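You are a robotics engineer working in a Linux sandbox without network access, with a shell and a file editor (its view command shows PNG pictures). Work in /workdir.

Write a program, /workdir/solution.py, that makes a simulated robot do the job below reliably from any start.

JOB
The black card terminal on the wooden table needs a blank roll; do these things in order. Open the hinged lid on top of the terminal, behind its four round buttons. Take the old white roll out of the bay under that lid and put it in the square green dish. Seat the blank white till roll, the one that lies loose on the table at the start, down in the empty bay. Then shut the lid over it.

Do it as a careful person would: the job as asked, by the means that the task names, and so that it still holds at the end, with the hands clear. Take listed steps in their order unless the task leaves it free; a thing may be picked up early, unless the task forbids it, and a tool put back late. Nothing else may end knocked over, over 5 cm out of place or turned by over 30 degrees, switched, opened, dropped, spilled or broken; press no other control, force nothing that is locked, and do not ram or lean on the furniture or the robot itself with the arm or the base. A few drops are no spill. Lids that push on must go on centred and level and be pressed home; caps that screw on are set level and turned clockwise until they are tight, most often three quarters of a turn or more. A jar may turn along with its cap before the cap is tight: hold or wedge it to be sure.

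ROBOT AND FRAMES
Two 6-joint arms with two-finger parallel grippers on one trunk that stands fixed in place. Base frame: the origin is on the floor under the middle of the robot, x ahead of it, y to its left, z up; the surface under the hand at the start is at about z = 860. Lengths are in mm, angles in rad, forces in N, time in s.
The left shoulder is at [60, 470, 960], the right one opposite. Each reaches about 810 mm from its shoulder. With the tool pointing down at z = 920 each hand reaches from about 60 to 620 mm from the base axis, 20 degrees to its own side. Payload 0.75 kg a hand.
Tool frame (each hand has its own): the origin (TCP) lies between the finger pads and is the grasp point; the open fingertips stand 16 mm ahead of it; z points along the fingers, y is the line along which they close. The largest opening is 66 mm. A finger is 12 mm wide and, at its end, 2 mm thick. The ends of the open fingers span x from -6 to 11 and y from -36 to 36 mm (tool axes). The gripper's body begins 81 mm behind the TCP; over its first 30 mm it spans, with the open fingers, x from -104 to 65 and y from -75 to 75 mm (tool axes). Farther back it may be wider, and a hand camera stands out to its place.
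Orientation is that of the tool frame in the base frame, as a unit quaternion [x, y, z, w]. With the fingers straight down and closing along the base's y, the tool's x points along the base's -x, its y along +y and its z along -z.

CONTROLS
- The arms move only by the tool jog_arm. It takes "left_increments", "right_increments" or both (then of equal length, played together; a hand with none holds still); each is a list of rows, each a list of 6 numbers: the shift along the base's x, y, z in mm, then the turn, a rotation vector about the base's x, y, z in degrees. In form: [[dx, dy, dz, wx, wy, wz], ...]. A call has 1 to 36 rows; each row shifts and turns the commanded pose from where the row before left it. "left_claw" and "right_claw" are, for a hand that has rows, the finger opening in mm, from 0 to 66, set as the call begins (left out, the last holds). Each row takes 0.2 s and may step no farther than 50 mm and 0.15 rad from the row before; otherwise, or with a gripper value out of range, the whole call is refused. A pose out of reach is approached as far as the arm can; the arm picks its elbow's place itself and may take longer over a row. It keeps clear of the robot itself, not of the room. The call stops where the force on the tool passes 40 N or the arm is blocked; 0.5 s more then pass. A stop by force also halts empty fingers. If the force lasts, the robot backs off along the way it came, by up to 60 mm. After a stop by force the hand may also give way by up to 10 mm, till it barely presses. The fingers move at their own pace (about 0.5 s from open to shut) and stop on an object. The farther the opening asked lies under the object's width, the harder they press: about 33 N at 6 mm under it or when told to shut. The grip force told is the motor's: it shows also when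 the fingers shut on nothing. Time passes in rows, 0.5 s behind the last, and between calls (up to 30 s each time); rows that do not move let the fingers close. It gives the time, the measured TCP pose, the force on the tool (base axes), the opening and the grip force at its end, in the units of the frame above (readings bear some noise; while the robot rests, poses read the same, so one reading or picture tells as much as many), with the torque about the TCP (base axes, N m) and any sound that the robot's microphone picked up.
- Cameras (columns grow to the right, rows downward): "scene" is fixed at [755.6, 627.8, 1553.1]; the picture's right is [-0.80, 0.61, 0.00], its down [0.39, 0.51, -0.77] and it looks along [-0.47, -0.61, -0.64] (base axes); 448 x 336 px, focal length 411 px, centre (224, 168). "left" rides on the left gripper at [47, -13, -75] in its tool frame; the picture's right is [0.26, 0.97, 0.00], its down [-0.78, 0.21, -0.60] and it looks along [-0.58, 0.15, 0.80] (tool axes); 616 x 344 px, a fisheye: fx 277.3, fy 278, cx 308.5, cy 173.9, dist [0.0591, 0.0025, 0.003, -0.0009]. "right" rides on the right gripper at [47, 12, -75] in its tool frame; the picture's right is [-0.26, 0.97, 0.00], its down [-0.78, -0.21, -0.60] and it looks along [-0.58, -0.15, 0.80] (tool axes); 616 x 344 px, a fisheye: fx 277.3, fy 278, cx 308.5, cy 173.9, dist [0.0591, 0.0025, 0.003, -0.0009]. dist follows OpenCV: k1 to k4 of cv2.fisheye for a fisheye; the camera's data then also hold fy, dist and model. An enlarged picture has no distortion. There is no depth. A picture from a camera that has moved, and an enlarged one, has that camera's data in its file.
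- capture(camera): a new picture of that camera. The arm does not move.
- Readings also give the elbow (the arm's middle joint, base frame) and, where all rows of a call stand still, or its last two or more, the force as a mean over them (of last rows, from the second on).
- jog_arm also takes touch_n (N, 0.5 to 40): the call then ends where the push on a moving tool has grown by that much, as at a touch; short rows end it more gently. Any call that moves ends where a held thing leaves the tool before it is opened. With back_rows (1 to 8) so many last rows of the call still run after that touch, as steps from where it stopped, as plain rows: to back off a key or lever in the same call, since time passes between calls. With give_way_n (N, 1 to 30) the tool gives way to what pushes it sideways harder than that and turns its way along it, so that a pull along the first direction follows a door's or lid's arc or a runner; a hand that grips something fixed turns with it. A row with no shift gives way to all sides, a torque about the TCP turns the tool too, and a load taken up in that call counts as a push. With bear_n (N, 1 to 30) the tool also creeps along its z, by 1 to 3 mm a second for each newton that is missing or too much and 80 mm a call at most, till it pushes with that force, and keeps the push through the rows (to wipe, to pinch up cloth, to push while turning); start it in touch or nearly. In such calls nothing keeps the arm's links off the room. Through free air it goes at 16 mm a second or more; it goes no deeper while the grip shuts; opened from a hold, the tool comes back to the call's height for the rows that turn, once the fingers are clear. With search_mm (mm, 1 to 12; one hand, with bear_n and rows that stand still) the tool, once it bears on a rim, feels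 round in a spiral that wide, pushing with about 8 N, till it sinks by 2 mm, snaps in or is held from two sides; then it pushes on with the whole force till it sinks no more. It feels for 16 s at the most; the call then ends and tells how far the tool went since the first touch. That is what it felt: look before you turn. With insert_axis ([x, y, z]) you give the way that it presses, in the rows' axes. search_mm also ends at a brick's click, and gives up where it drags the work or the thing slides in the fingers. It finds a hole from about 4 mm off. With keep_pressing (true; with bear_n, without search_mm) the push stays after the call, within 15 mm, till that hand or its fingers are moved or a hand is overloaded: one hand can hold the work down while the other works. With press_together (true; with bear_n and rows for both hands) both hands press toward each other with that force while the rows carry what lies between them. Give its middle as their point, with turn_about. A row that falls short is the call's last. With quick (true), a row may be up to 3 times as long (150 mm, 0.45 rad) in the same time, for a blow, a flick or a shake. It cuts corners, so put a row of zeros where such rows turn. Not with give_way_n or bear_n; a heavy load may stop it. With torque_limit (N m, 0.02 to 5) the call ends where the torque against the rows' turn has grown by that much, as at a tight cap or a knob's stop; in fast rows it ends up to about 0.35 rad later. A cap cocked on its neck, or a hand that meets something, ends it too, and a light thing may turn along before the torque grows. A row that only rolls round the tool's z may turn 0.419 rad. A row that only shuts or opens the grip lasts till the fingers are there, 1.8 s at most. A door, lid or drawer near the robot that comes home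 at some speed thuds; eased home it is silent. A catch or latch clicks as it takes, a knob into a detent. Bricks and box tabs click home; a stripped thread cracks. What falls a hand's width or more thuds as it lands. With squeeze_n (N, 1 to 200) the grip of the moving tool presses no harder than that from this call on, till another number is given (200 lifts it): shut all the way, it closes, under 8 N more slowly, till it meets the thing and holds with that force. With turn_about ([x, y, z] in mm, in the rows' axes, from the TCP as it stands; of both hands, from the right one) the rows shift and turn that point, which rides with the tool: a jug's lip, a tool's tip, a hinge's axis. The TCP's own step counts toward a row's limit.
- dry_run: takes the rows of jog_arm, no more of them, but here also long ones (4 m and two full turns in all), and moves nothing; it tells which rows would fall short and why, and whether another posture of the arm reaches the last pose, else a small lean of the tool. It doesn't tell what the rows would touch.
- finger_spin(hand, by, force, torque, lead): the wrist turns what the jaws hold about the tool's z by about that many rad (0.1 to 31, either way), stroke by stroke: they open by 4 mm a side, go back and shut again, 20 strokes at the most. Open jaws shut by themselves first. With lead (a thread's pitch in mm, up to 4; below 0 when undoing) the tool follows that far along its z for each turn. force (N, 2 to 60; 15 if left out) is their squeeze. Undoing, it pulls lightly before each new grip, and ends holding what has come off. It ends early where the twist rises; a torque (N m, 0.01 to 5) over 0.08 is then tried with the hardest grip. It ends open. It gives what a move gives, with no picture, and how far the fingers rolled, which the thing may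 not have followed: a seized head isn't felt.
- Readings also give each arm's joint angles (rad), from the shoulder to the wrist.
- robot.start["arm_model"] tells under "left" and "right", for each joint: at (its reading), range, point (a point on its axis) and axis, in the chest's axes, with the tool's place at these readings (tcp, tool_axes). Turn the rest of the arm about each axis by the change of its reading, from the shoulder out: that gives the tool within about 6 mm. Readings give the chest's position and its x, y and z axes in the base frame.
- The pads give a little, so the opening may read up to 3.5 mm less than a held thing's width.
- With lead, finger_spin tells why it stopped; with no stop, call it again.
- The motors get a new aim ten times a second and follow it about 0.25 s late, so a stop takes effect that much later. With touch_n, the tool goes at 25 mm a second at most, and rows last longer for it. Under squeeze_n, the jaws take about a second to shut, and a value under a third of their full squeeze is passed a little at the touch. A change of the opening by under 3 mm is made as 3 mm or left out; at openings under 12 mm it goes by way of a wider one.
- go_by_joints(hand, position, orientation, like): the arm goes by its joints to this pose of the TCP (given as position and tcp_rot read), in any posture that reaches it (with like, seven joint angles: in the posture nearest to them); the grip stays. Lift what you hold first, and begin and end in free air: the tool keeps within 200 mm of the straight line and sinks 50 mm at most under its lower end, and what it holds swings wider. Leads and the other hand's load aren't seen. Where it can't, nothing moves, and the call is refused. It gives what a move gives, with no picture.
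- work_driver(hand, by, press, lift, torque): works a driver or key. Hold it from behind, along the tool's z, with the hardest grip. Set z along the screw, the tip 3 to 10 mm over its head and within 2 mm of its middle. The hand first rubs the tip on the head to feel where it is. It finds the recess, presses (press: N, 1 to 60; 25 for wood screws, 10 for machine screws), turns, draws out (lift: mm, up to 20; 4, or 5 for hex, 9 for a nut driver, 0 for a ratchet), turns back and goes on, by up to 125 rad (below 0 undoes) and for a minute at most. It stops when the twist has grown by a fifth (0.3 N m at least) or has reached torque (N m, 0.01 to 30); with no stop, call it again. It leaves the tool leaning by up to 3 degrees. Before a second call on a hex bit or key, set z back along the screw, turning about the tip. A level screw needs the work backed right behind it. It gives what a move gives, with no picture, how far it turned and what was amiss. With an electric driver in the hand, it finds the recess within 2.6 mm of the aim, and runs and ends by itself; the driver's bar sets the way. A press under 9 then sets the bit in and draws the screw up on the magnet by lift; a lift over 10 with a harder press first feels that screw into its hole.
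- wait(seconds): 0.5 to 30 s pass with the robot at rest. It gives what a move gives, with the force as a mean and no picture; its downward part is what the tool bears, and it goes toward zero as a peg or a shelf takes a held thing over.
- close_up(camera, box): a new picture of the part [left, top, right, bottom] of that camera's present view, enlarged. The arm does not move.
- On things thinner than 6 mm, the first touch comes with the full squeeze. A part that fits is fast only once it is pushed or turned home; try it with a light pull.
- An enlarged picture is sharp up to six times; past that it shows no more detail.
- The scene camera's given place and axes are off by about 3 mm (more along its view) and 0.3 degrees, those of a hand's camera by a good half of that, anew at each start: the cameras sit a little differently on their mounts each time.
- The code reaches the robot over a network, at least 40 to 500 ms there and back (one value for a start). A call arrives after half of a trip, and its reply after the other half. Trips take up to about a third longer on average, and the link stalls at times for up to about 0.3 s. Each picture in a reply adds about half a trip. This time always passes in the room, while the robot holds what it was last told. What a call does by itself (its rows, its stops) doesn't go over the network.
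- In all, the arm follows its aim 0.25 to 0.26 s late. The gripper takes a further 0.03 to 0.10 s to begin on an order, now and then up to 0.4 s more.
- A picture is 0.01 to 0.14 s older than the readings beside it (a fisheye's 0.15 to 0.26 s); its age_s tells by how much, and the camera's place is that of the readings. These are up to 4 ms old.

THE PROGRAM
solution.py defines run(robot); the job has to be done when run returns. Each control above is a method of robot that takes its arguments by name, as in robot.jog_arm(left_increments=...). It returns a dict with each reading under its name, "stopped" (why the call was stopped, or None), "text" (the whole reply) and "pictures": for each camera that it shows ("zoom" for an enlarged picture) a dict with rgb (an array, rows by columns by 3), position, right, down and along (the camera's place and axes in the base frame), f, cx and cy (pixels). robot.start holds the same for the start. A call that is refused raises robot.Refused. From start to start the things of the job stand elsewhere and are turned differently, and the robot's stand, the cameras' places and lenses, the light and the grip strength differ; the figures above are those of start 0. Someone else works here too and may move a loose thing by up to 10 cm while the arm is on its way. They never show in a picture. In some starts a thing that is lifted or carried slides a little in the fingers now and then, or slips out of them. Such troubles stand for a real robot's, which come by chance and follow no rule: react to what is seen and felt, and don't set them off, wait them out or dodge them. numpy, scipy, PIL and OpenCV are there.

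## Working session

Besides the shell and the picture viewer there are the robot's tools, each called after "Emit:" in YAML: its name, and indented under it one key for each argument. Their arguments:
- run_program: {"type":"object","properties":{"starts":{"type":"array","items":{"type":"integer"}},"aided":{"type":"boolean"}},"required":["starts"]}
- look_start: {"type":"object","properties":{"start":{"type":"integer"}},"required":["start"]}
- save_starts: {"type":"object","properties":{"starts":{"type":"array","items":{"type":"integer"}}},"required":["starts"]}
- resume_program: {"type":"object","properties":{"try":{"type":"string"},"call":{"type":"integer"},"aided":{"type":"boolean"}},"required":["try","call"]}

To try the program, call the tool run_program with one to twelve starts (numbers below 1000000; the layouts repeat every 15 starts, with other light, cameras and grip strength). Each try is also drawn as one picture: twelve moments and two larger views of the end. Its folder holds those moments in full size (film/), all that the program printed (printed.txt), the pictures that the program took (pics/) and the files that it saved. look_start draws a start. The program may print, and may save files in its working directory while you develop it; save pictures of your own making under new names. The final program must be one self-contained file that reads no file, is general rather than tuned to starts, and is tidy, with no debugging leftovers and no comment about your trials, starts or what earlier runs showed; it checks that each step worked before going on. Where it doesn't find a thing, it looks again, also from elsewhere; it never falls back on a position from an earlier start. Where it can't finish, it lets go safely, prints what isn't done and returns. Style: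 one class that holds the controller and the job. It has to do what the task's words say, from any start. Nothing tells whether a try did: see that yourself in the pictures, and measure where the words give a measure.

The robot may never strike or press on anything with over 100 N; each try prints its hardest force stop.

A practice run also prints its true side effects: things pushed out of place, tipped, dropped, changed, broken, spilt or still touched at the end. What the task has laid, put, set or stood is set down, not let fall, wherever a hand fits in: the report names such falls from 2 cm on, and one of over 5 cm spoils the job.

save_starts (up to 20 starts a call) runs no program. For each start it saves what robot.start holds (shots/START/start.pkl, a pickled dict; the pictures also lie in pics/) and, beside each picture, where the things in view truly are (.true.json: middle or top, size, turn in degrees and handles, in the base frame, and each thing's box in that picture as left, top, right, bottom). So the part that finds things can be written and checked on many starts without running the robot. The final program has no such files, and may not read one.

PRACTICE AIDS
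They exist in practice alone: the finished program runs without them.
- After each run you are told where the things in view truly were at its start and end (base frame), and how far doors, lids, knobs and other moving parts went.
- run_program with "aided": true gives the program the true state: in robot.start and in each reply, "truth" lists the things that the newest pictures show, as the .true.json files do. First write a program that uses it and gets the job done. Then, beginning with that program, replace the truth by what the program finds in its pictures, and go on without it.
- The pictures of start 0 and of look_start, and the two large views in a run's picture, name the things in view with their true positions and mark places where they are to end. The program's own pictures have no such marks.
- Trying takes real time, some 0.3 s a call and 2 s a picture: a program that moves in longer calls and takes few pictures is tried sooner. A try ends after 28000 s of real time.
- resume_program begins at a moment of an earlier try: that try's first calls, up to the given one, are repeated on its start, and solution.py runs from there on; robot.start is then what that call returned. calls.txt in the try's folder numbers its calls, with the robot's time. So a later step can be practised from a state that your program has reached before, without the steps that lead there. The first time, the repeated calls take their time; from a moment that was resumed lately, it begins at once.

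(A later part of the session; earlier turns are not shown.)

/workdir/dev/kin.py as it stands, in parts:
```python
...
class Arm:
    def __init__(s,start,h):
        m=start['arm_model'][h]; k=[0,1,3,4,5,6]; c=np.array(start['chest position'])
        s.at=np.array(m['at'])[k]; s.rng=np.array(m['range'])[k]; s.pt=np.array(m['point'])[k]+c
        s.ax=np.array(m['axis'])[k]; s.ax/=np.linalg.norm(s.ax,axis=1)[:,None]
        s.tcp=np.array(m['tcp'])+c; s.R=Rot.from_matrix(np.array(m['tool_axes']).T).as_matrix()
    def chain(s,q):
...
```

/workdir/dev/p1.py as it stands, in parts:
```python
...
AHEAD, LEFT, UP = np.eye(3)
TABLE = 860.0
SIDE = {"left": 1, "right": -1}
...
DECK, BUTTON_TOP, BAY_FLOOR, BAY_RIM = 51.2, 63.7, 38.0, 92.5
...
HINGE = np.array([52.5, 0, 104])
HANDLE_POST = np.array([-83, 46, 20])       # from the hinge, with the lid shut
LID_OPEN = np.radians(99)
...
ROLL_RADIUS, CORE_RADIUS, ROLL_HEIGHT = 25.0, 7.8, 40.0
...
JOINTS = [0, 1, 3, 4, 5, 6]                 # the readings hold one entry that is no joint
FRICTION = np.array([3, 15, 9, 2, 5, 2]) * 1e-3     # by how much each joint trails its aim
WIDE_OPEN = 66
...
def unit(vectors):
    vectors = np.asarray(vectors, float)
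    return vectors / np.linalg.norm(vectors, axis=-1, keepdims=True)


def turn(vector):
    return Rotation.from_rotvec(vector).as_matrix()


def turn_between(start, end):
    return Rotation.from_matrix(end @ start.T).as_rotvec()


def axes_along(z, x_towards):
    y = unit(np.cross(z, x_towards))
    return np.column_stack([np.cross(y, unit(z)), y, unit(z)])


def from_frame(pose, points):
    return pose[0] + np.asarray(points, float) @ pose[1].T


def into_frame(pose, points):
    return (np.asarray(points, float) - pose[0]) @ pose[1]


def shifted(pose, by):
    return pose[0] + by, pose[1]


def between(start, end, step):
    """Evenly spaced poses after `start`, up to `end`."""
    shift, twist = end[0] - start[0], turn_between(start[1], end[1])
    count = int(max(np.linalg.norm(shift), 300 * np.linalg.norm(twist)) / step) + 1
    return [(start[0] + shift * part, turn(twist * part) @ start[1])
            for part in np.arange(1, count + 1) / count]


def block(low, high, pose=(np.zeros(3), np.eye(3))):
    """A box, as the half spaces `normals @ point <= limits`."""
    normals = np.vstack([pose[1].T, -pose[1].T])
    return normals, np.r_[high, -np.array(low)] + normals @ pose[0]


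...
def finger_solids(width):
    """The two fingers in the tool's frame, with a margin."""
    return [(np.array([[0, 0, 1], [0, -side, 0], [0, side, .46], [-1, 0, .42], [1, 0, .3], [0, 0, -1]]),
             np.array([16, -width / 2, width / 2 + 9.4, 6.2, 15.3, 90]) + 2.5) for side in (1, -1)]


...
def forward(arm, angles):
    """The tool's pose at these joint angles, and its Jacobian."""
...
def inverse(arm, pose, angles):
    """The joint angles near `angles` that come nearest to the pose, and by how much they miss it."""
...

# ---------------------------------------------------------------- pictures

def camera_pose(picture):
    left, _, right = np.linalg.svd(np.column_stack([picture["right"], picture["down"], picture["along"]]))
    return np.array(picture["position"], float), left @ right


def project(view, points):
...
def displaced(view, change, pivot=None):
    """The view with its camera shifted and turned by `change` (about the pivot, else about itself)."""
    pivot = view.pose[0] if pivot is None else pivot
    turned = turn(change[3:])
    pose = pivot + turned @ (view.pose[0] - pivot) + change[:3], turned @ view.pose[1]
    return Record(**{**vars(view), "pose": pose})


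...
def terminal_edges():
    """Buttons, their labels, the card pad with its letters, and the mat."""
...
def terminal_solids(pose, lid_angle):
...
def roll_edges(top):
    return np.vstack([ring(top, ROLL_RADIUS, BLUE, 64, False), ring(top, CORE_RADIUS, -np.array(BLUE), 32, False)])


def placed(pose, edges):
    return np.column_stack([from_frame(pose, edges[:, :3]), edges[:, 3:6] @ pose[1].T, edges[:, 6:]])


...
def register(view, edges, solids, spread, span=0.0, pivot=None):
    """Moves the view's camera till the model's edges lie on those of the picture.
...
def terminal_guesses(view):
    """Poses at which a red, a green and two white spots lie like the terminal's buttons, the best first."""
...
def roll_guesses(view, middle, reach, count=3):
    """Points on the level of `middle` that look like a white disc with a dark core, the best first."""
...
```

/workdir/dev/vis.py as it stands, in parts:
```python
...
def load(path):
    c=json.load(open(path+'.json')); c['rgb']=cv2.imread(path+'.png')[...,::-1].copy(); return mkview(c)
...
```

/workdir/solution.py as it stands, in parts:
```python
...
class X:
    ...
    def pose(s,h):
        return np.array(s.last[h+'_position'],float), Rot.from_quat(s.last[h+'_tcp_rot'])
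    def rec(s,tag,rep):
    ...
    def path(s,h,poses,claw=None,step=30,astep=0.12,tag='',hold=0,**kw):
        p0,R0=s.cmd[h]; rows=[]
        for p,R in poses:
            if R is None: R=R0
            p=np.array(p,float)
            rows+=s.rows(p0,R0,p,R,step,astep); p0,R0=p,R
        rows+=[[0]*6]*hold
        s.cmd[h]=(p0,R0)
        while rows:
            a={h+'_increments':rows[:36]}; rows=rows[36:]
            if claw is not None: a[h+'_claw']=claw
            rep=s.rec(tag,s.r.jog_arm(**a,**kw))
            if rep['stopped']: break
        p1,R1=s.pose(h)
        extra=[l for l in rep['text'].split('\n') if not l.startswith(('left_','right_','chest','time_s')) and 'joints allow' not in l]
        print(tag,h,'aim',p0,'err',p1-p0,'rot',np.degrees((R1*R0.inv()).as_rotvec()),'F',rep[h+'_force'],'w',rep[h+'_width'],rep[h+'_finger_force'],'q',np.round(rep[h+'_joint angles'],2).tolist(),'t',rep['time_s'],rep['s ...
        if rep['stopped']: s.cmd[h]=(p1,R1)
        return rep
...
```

```bash
cd /workdir; cat > dev/p2.py <<'EOF'


class RollChange:
    """The controller of both arms, and the job."""

    def __init__(self, robot):
        self.robot, self.reading = robot, robot.start
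        self.arms = {hand: self.describe_arm(hand) for hand in SIDE}
        self.scene = self.make_view(robot.start["pictures"]["scene"])
        self.terminal, self.lid_angle = None, 0.0

    # ------------------------------------------------------------ moving

    def describe_arm(self, hand):
        start = self.robot.start
        model, chest = start["arm_model"][hand], (np.array(start["chest position"]), np.array(start["chest axes"]).T)
        tool, camera = self.read_pose(hand), camera_pose(start["pictures"][hand])
        tool_axes = Rotation.from_matrix(chest[1] @ np.array(model["tool_axes"]).T).as_matrix()
        return Record(at=np.array(model["at"])[JOINTS], limits=np.array(model["range"])[JOINTS].T,
                      points=from_frame(chest, model["point"])[JOINTS],
                      axes=unit(np.array(model["axis"])[JOINTS]) @ chest[1].T,
                      tool=(from_frame(chest, model["tcp"]), tool_axes),
                      mount=(into_frame(tool, camera[0]), tool[1].T @ camera[1]),
                      error=(np.zeros(3), np.eye(3)),      # true pose less read pose
                      aim=self.read_angles(hand), sag=np.zeros(6), play=np.zeros(6), held=None)

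    def read_pose(self, hand):
        return np.array(self.reading[hand + "_position"]), Rotation.from_quat(self.reading[hand + "_tcp_rot"]).as_matrix()

    def read_angles(self, hand):
        return np.array(self.reading[hand + "_joint angles"])[JOINTS]

    def width(self, hand):
        return self.reading[hand + "_width"]

    def pose(self, hand):
        """Where the tool truly is, as far as its camera has told."""
        (position, axes), (shift, twist) = self.read_pose(hand), self.arms[hand].error
        return position + shift, twist @ axes

    def angles_for(self, hand, pose, near):
        shift, twist = self.arms[hand].error
        return inverse(self.arms[hand], (pose[0] - shift, twist.T @ pose[1]), near)

    def move(self, hand, poses, step=30, claw=None, rest=2, free=True, **options):
        """Moves through the poses, leading each joint by its sag and friction. Gives why it stopped, if it did.

        `free` says that the tool touches nothing at the end, so that the sag can be learnt there.
        """
        arm, rows = self.arms[hand], []
        start, command = self.pose(hand), forward(arm, arm.aim)[0]
        angles = self.angles_for(hand, start, self.read_angles(hand))[0]
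        for begin, end in zip([start, *poses], poses):
            for pose in between(begin, end, step):
                before, angles = angles, self.angles_for(hand, pose, angles)[0]
                arm.play = np.clip(arm.play + (angles - before) / .0015, -1, 1)
                arm.aim = np.clip(angles + arm.sag + FRICTION * arm.play, arm.limits[0] + .01, arm.limits[1] - .01)
                for row in between(command, forward(arm, arm.aim)[0], 43):
                    rows.append([*(row[0] - command[0]).tolist(), *np.degrees(turn_between(command[1], row[1])).tolist()])
                    command = row
        rows += [[0.0] * 6] * rest
        if claw is not None:
            options[hand + "_claw"] = claw
        for first in range(0, len(rows), 36):
            self.reading = self.robot.jog_arm(**{hand + "_increments": rows[first:first + 36]}, **options)
            if self.reading["stopped"] or "out of reach" in self.reading["text"]:
                arm.aim, arm.play = self.read_angles(hand), np.zeros(6)
                return self.reading["stopped"] or "out of reach"
        if free:
            reached = inverse(arm, self.read_pose(hand), self.read_angles(hand))[0]
            arm.sag = np.clip(arm.aim - reached - FRICTION * arm.play, -.05, .05)
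        return None

    def settle(self, hand, pose, within=1.0):
        """Corrects the tool's place in free air till it is that near to the pose."""
        for _ in range(6):
            if np.linalg.norm(self.pose(hand)[0] - pose[0]) <= within:
                return True
            self.move(hand, [pose], rest=3)
        return False

    def set_fingers(self, hand, opening, **options):
        self.move(hand, [], claw=opening, rest=4, free=False, **options)

    # ------------------------------------------------------------ looking

    def make_view(self, picture, hand=None):
        """A picture with its camera; that of a hand is put where the hand is known to be."""
        view = Record(image=cv2.GaussianBlur(picture["rgb"].astype(np.float32), (0, 0), .7), pose=camera_pose(picture),
                      focal=np.array([picture["f"], picture.get("fy", picture["f"])]),
                      centre=np.array([picture["cx"], picture["cy"]]) - .5, distortion=picture.get("dist"), mount=None)
        if hand:
            arm = self.arms[hand]
            view.mount, view.own_parts = arm.mount, finger_solids(self.width(hand))
            if arm.held is not None:
                view.own_parts.append(block((-27, -27, -ROLL_HEIGHT - 2), (27, 27, 2), arm.held))
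            view.read = self.tool_of(view)
            axes = arm.error[1] @ view.read[1]
            view.pose = view.read[0] + arm.error[0] + axes @ arm.mount[0], axes @ arm.mount[1]
        return view

    @staticmethod
    def tool_of(view):
        axes = view.pose[1] @ view.mount[1].T
        return view.pose[0] - axes @ view.mount[0], axes

    def look(self, camera):
        picture = self.robot.capture(camera=camera)["pictures"][camera]
        return self.make_view(picture, camera if camera in SIDE else None)

    def look_closely(self, camera, view, point, radius):
        """An enlarged picture of the ball round the point."""
        size = np.array(view.image.shape[1::-1])
        half = np.clip(view.focal[0] * radius / np.linalg.norm(point - view.pose[0]), size[1] / 12, size[1] / 2)
        half = half * (np.ones(2) if camera in SIDE else size / size[1])
        middle = np.clip(project(view, point), half, size - half)
        reply = self.robot.close_up(camera=camera, box=[int(value) for value in (*(middle - half), *(middle + half))])
        if camera not in SIDE:
            return self.make_view(reply["pictures"]["zoom"])
        picture, zoom = reply["pictures"]["zoom"], None
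        return self.make_view(picture, camera)

    def trust(self, hand, view):
        """Takes the hand to be where this fitted view of its camera puts it."""
        position, axes = self.tool_of(view)
        self.arms[hand].error = position - view.read[0], axes @ view.read[1].T

    def find_terminal(self):
        self.scene = self.look("scene")
        for guess in terminal_guesses(self.scene):
            deck = from_frame(guess, [-120, -40, DECK])
            view = self.look_closely("scene", self.scene, deck, 190)
            fitted, count, share = register(view, placed(guess, terminal_edges()), terminal_solids(guess, self.lid_angle),
                                            np.array([8, 8, 3, .005, .005, .05]), pivot=deck)
            if count > 80 and share > .5:
                origin = from_frame(view.pose, into_frame(fitted.pose, guess[0]))
                yaw = turn_between(np.eye(3), view.pose[1] @ fitted.pose[1].T @ guess[1])[2]
                self.terminal = np.array([*origin[:2], TABLE]), turn(yaw * UP)
                return True
        return False

    def sight_terminal(self, hand):
        view = self.look(hand)
        fitted, count, share = register(view, placed(self.terminal, terminal_edges()),
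                                        terminal_solids(self.terminal, self.lid_angle), np.repeat([8, .06], 3), .16)
        self.note('sight', hand, fitted, count, share)
        if count > 60 and share > .6:
            self.trust(hand, fitted)
            return fitted
        return None

    def sight_roll(self, hand, top):
        view = self.look(hand)
        view = self.look_closely(hand, view, top, 55)
        guesses = roll_guesses(view, top, 50, 1)
        if not guesses:
            return None
        view = displaced(view, np.r_[top - guesses[0], 0, 0, 0])
        fitted, count, share = register(view, roll_edges(top), [], np.repeat([5, .03], 3), pivot=top)
        self.note('roll', hand, fitted, count, share)
        if count > 40 and share > .6:
            self.trust(hand, fitted)
            return fitted

    # ------------------------------------------------------------ lid

    def on_terminal(self, point, z, x_towards):
        return from_frame(self.terminal, point), self.terminal[1] @ axes_along(z, x_towards)

    def handle_pose(self, angle):
        lid, part = turn(angle * LEFT), angle / LID_OPEN
        post, axes = self.on_terminal(HINGE + lid @ HANDLE_POST, [.35 * part, -1, .5 * (part - 1)], lid @ UP)
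        return post - axes @ [5, 0, 7], axes

    def swing_lid(self, start, end):
        grip = self.handle_pose(start)
        outside = self.terminal[1] @ LEFT
        if start < 1:
            lookout = shifted(grip, 100 * outside + 60 * UP)
        else:
            lookout = self.on_terminal([0, 150, 190], [0, -1, -.5], UP)
        self.move("left", [shifted(lookout, 50 * UP), lookout], claw=WIDE_OPEN)
        self.sight_terminal("left")
        near = shifted(grip, 40 * outside + 15 * UP)
        self.move("left", [near], claw=44)
        self.settle("left", near, 2)
        self.move("left", [grip], step=10)
        self.settle("left", grip, 1.5)
        self.note('at handle')
        self.set_fingers("left", 0)
        self.note('gripped')
        arc = np.linspace(start, end, 21)[1:]
        for part in np.split(arc, 4):
            self.move("left", [self.handle_pose(angle) for angle in part], step=9, free=False)
            self.note('arc %d' % np.degrees(part[-1]))
        self.set_fingers("left", 30)
        self.lid_angle = end
        self.note('released')
        self.move("left", [shifted(self.pose("left"), 50 * outside + 15 * UP)], step=15)

    def rest(self, hand):
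        side = SIDE[hand]
        self.move(hand, [(np.array([290, 350 * side, 1130]), axes_along(-UP, [-1, .5 * side, 0]))], claw=WIDE_OPEN)
EOF
cat > dev/dbg.py <<'EOF'


np.set_printoptions(precision=1, suppress=True, linewidth=200)
import pickle
class Spy:
    def __init__(s,r): s.r=r; s.start=r.start; s.Refused=r.Refused; s.T={}; s.n=0; s.eat(r.start); s.log=[]
    def eat(s,rep):
        for t in rep.get('truth',[]) or []: s.T[t['name']]=t
    def __getattr__(s,k):
        f=getattr(s.r,k)
        def g(**a):
            rep=f(**a); s.n+=1; s.eat(rep)
            if rep.get('stopped') or 'out of reach' in rep['text']:
                print('  STOP',s.n,rep.get('stopped'),[l for l in rep['text'].split('\n') if 'reach' in l])
            for l in rep['text'].split('\n'):
                if 'sound' in l or 'heard' in l or 'thud' in l or 'click' in l: print('  SOUND',s.n,l)
            return rep
        return g
class Dev(RollChange):
    def note(s,tag,hand='left',view=None,*a):
        p,R=s.pose(hand); e=s.arms[hand].error
        if view is not None:
            tp,tR=s.tool_of(view)
            print(s.robot.n,tag,hand,'dp',tp-view.read[0],'dR',np.degrees(turn_between(view.read[1],tR)),np.round(a,2).tolist()); return
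        lid=''
        if 'truth' in s.robot.start:
            s.look('scene'); lid=s.robot.T['card terminal lid']['now']
        print(s.robot.n,tag,'p',into_frame(s.terminal,p) if s.terminal else p,'F',s.reading[hand+'_force'],'w',s.width(hand),s.reading[hand+'_finger_force'],'lid',lid,'t',s.reading['time_s'])
EOF
cat > dev/e5.py <<'EOF'
def run(robot):
    j=Dev(Spy(robot))
    j.rest('right'); j.rest('left')
    print(j.find_terminal(), j.terminal[0], np.degrees(turn_between(np.eye(3),j.terminal[1])))
    j.swing_lid(0,LID_OPEN)
    def bay(yaw,tilt,depth,cx=8):
        u=np.array([np.cos(np.radians(yaw)),np.sin(np.radians(yaw)),0]);t=np.radians(tilt)
        p,R=j.on_terminal([0,0,78-depth],u*np.sin(t)-UP*np.cos(t),-u)
        return p-R@[cx,0,16],R
    top=from_frame(j.terminal,[0,0,78])
    g=bay(-40,24,0)
    look=shifted(g,[-150,30,110])
    j.move('left',[shifted(j.pose('left'),[-40,40,80]),shifted(look,[30,80,30]),look],claw=66)
    j.sight_terminal('left')
    for yaw,tilt in ((-40,24),(-45,28),(-10,20),(-25,24)):
        g=bay(yaw,tilt,0)
        for off in (45,12):
            h=shifted(g,off*UP-g[1][:,2]*off*.5)
            j.move('left',[h],claw=57); j.settle('left',h,1)
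            j.sight_roll('left',top)
        h=bay(yaw,tilt,-5); j.move('left',[h],step=6); j.settle('left',h,.8)
        print('== yaw',yaw,'tilt',tilt)
        for d in (4,8,12,16,20):
            h=bay(yaw,tilt,d); j.move('left',[h],step=4,free=False,rest=3)
            print('  depth',d,'err',j.pose('left')[0]-h[0],'F',j.reading['left_force'],'w',j.width('left'))
        j.sight_roll('left',top); print('  true depth',top[2]-from_frame(j.pose('left'),[8,0,16])[2],(from_frame(j.pose('left'),[8,0,16])-top)[:2]); j.note('deep')
        j.look_closely('scene',j.scene,top,110)
        j.move('left',[bay(yaw,tilt,-40)],step=8)
EOF
cat dev/p1.py dev/p2.py dev/dbg.py dev/e5.py > solution.py; python3 -c "
import json
print(json.load(open('runs/006_start0/pics/059_left.json')));print(json.load(open('runs/006_start0/pics/060_zoom.json')))"
```

```text
{'position': [398.8, 163.7, 1170.2], 'right': [-0.5621, -0.8225, 0.0864], 'down': [-0.8101, 0.5686, 0.1429], 'along': [-0.1666, 0.0103, -0.986], 'f': 277.3, 'cx': 308.5, 'cy': 173.9, 'fy': 278.0, 'dist': [0.0591, 0.0025, 0.003, -0.0009], 'model': 'fisheye', 'age_s': 0.23}
{'position': [398.9, 163.6, 1170.3], 'right': [-0.5619, -0.8226, 0.0869], 'down': [-0.8104, 0.5685, 0.142], 'along': [-0.1662, 0.0094, -0.9861], 'f': 603.9, 'cx': 114.5, 'cy': 537.7, 'age_s': 0.234}
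```

Emit:
run_program:
  starts: [0]
  aided: true

```text
start 0: the program ran to its end; ended at 216 s after 164 calls; force stops 0; side effects: none; picture: runs/007_start0/film.png
truly, at the start (base frame, mm): card terminal lid middle [494.0, 76.0, 962.0], turned to -0.0 degrees (shut 0.0, open 100.0); foam dish middle [478.0, 286.0, 877.0], turned 92.0 degrees; till roll middle [342.0, -251.0, 880.0], turned 180.0 degrees; card terminal cancel button middle [345.0, 100.0, 921.0], slid to -0.0 (shut 0.0, open 6.0); card terminal enter button middle [345.0, 50.0, 921.0], slid to -0.0 (shut 0.0, open 6.0); card terminal hundred button middle [405.0, 100.0, 921.0], slid to -0.0 (shut 0.0, open 6.0); card terminal fifty button middle [405.0, 50.0, 921.0], slid to -0.0 (shut 0.0, open 6.0); card terminal middle [425.0, 20.0, 915.0], turned -90.0 degrees; card terminal cord middle [546.0, -160.0, 898.0]; card terminal plug middle [530.0, -220.0, 881.0], turned 90.0 degrees
truly, at the end (base frame, mm): card terminal lid middle [558.0, 77.0, 1020.0], turned to 96.9 degrees (shut 0.0, open 100.0); till roll middle [501.0, 74.0, 918.0], turned 2.0 degrees; foam dish middle [478.0, 286.0, 877.0], turned 92.0 degrees; till roll middle [342.0, -251.0, 880.0], turned 180.0 degrees; card terminal roll bay top [500.0, 73.0, 898.0], turned -88.0 degrees; card terminal fifty button middle [409.0, 45.0, 921.0], slid to -0.0 (shut 0.0, open 6.0); card terminal hundred button middle [407.0, 95.0, 921.0], slid to -0.0 (shut 0.0, open 6.0); card terminal middle [430.0, 16.0, 915.0], turned -88.0 degrees; card terminal enter button middle [349.0, 43.0, 921.0], slid to -0.0 (shut 0.0, open 6.0); card terminal cancel button middle [347.0, 93.0, 921.0], slid to -0.0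 (shut 0.0, open 6.0); chrysanthemum head middle [668.0, 135.0, 879.0], turned -16.0 degrees; chrysanthemum head middle [668.0, 205.0, 879.0], turned -156.0 degrees; card terminal cord middle [549.0, -160.0, 898.0]; chrysanthemum head middle [730.0, 97.0, 879.0], turned -162.0 degrees; marigold head middle [668.0, -104.0, 879.0], turned -113.0 degrees; cane basket middle [730.0, 170.0, 889.0], turned 90.0 degrees
truly, parts that move: card terminal lid turns from 0 (shut) to 100 (open) degrees: -0 at the start, -0 to 96.9 on the way, 96.9 at the end; card terminal cancel button slides from 0 (shut) to 6 (open) mm: -0 at the start, -0 to -0 on the way, -0 at the end; card terminal enter button slides from 0 (shut) to 6 (open) mm: -0 at the start, -0 to -0 on the way, -0 at the end; card terminal hundred button slides from 0 (shut) to 6 (open) mm: -0 at the start, -0 to -0 on the way, -0 at the end; card terminal fifty button slides from 0 (shut) to 6 (open) mm: -0 at the start, -0 to -0 on the way, -0 at the end; garland table tissue drawer slides from 0 (shut) to 330 (open) mm: 0 at the start, 0 to 0 on the way, 0 at the end
its end (1 is at the shoulder); short by 1.0 mm and 0.122 rad)']
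31 sight left dp [-3.8  5.4 -0.2] dR [ 0.8  1.3 -2.1] [125.0, 0.92]
40 roll left dp [-6.3  6.7 -0.2] dR [ 0.5  1.8 -2.1] [96.0, 1.0]
49 roll left dp [-6.4  6.4 -0.4] dR [ 0.5  1.8 -2.1] [96.0, 1.0]
== yaw -40 tilt 24
  depth 4 err [-1.6  1.   3.1] F [6.4, -5.8, 6.0] w 57.0
  depth 8 err [-1.3  0.7  5.3] F [0.8, -1.8, 4.5] w 57.0
  depth 12 err [-0.9  0.5  6.6] F [3.0, -3.5, 6.2] w 57.0
  depth 16 err [-1.4  1.2  6.6] F [2.7, -3.1, 6.8] w 57.0
  depth 20 err [-1.   1.2  7.7] F [4.0, -3.2, 7.7] w 57.0
63 roll left dp [-6.3  6.7 -0.3] dR [ 0.6  1.9 -2.1] [96.0, 1.0]
  true depth 12.159092372597911 [-1.   1.4]
64 deep p [-0.4  1.  83.7] F [4.0, -3.2, 7.7] w 57.0 0.0 lid 96.8 t 99.8
70 roll left dp [-5.8  6.5 -0.6] dR [ 0.6  1.8 -2.1] [89.0, 1.0]
77 roll left dp [-6.   6.5 -0.8] dR [ 0.6  1.8 -2.1] [96.0, 1.0]
== yaw -45 tilt 28
  depth 4 err [-0.9  2.2  1.3] F [3.1, -3.3, 6.0] w 57.0
  depth 8 err [-0.4  1.9  2.4] F [-2.9, 5.4, 3.0] w 57.0
  depth 12 err [-0.8  1.6  3.8] F [1.8, -0.5, 7.5] w 57.0
  depth 16 err [1.  0.8 6.5] F [9.8, -8.6, 11.2] w 56.6
  depth 20 err [2.1 0.9 8.9] F [15.8, -11.7, 13.9] w 56.6
91 roll left dp [25.7  8.1 -1.4] dR [ 7.4  3.  -2. ] [12.0, 0.16]
  true depth 11.086698277980872 [2.3 0.6]
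92 deep p [ 1.8  1.2 84.8] F [15.8, -11.7, 13.9] w 56.6 0.0 lid 96.8 t 130.9
103 roll left dp [-8.7  6.6 -0.1] dR [ 0.6  1.8 -2.1] [93.0, 1.0]
== yaw -10 tilt 20
  depth 4 err [ 1.5 -0.6  7.5] F [15.2, -16.0, 5.1] w 57.0
  depth 8 err [ 1.2 -1.2  5.4] F [5.5, -4.2, 7.8] w 57.0
  depth 12 err [ 0.4 -2.   6.6] F [11.4, -13.5, 3.0] w 57.0
  depth 16 err [ 0.7 -1.2  6.1] F [15.5, -17.0, 3.9] w 57.0
  depth 20 err [ 3.3 -1.6  8.3] F [17.7, -19.1, 12.1] w 57.0
  true depth 11.728048520620405 [ 3.6 -1.7]
127 deep p [ 5.4 -1.9 84.1] F [17.7, -19.1, 12.1] w 57.0 0.1 lid 96.9 t 172.8
138 roll left dp [-8.1  6.8 -0.7] dR [ 0.6  1.8 -2.1] [92.0, 1.0]
147 roll left dp [-7.9  6.6 -0.7] dR [ 0.6  1.8 -2.1] [96.0, 1.0]
== yaw -25 tilt 24
  depth 4 err [-0.6  0.4  3.7] F [3.8, -2.6, 7.1] w 57.0
  depth 8 err [-0.6 -0.2  3.7] F [2.0, -3.5, 5.4] w 57.0
  depth 12 err [-1.1  0.6  3.1] F [0.0, -1.6, 5.9] w 57.0
  depth 16 err [-0.5  0.6  4.1] F [3.0, -3.7, 7.1] w 57.0
  depth 20 err [-0.2 -0.4  6.2] F [3.3, -4.8, 8.7] w 56.6
161 roll left dp [-7.7  6.7 -0.3] dR [ 0.7  1.8 -2.1] [96.0, 1.0]
  true depth 13.350447970815253 [ 0.1 -0.4]
162 deep p [ 0.8 -0.7 82.5] F [3.3, -4.8, 8.7] w 56.6 0.1 lid 96.9 t 213.1
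```

```bash
cd /workdir; head -24 runs/007_start0/printed.txt; ls runs/007_start0/pics | grep png | tr '\n' ' '
```

```text
True [491.6  73.4 860. ] [ 0.  0. -0.]
6 sight left dp [-5.4  0.1  6.6] dR [-1.3  0.  -0.9] [183.0, 0.96]
16 at handle p [-31.   54.  122.5] F [-15.4, 6.3, 0.7] w 44.2 0.0 lid -0.0 t 25.0
18 gripped p [-31.6  53.6 122.9] F [-12.4, 6.7, 1.4] w 8.3 33.1 lid -0.0 t 26.7
20 arc 24 p [-17.   52.9 155.4] F [1.3, -2.1, -5.4] w 8.3 33.4 lid 24.5 t 31.7
22 arc 49 p [ 10.4  50.6 178.5] F [-17.0, 3.5, -0.3] w 8.3 33.2 lid 49.4 t 36.4
24 arc 74 p [ 39.8  47.6 187.7] F [-19.6, 6.0, 2.5] w 7.7 33.0 lid 71.5 t 41.2
26 arc 99 p [ 75.6  48.1 185.8] F [-11.3, 4.7, 4.4] w 8.0 32.8 lid 96.6 t 46.5
28 released p [ 80.4  51.7 184.3] F [-9.1, 3.2, 3.8] w 30.1 0.1 lid 96.8 t 48.1
  STOP 30 None ['left hand out of reach, approached as far as the arm can: row 27 (row 27: joint 6 at its end (1 is at the shoulder); short by 1.0 mm and 0.122 rad)']
31 sight left dp [-3.8  5.4 -0.2] dR [ 0.8  1.3 -2.1] [125.0, 0.92]
40 roll left dp [-6.3  6.7 -0.2] dR [ 0.5  1.8 -2.1] [96.0, 1.0]
49 roll left dp [-6.4  6.4 -0.4] dR [ 0.5  1.8 -2.1] [96.0, 1.0]
== yaw -40 tilt 24
  depth 4 err [-1.6  1.   3.1] F [6.4, -5.8, 6.0] w 57.0
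  depth 8 err [-1.3  0.7  5.3] F [0.8, -1.8, 4.5] w 57.0
  depth 12 err [-0.9  0.5  6.6] F [3.0, -3.5, 6.2] w 57.0
  depth 16 err [-1.4  1.2  6.6] F [2.7, -3.1, 6.8] w 57.0
  depth 20 err [-1.   1.2  7.7] F [4.0, -3.2, 7.7] w 57.0
63 roll left dp [-6.3  6.7 -0.3] dR [ 0.6  1.9 -2.1] [96.0, 1.0]
  true depth 12.159092372597911 [-1.   1.4]
64 deep p [-0.4  1.  83.7] F [4.0, -3.2, 7.7] w 57.0 0.0 lid 96.8 t 99.8
70 roll left dp [-5.8  6.5 -0.6] dR [ 0.6  1.8 -2.1] [89.0, 1.0]
77 roll left dp [-6.   6.5 -0.8] dR [ 0.6  1.8 -2.1] [96.0, 1.0]
000_left.png 000_right.png 000_scene.png 004_scene.png 005_zoom.png 008_left.png 020_scene.png 022_scene.png 024_scene.png 026_scene.png 028_scene.png 031_scene.png 033_scene.png 037_left.png 047_left.png 048_zoom.png 058_left.png 059_zoom.png 075_left.png 076_zoom.png 077_scene.png 078_zoom.png 082_left.png 084_zoom.png 091_left.png 092_zoom.png 108_left.png 109_zoom.png 110_scene.png 111_zoom.png 121_left.png 122_zoom.png 131_left.png 132_zoom.png 147_left.png 148_zoom.png 149_scene.png 150_zoom.png 160_left.png 161_zoom.png 170_left.png 171_zoom.png 185_left.png 186_zoom.png 187_scene.png 188_zoom.png 
```

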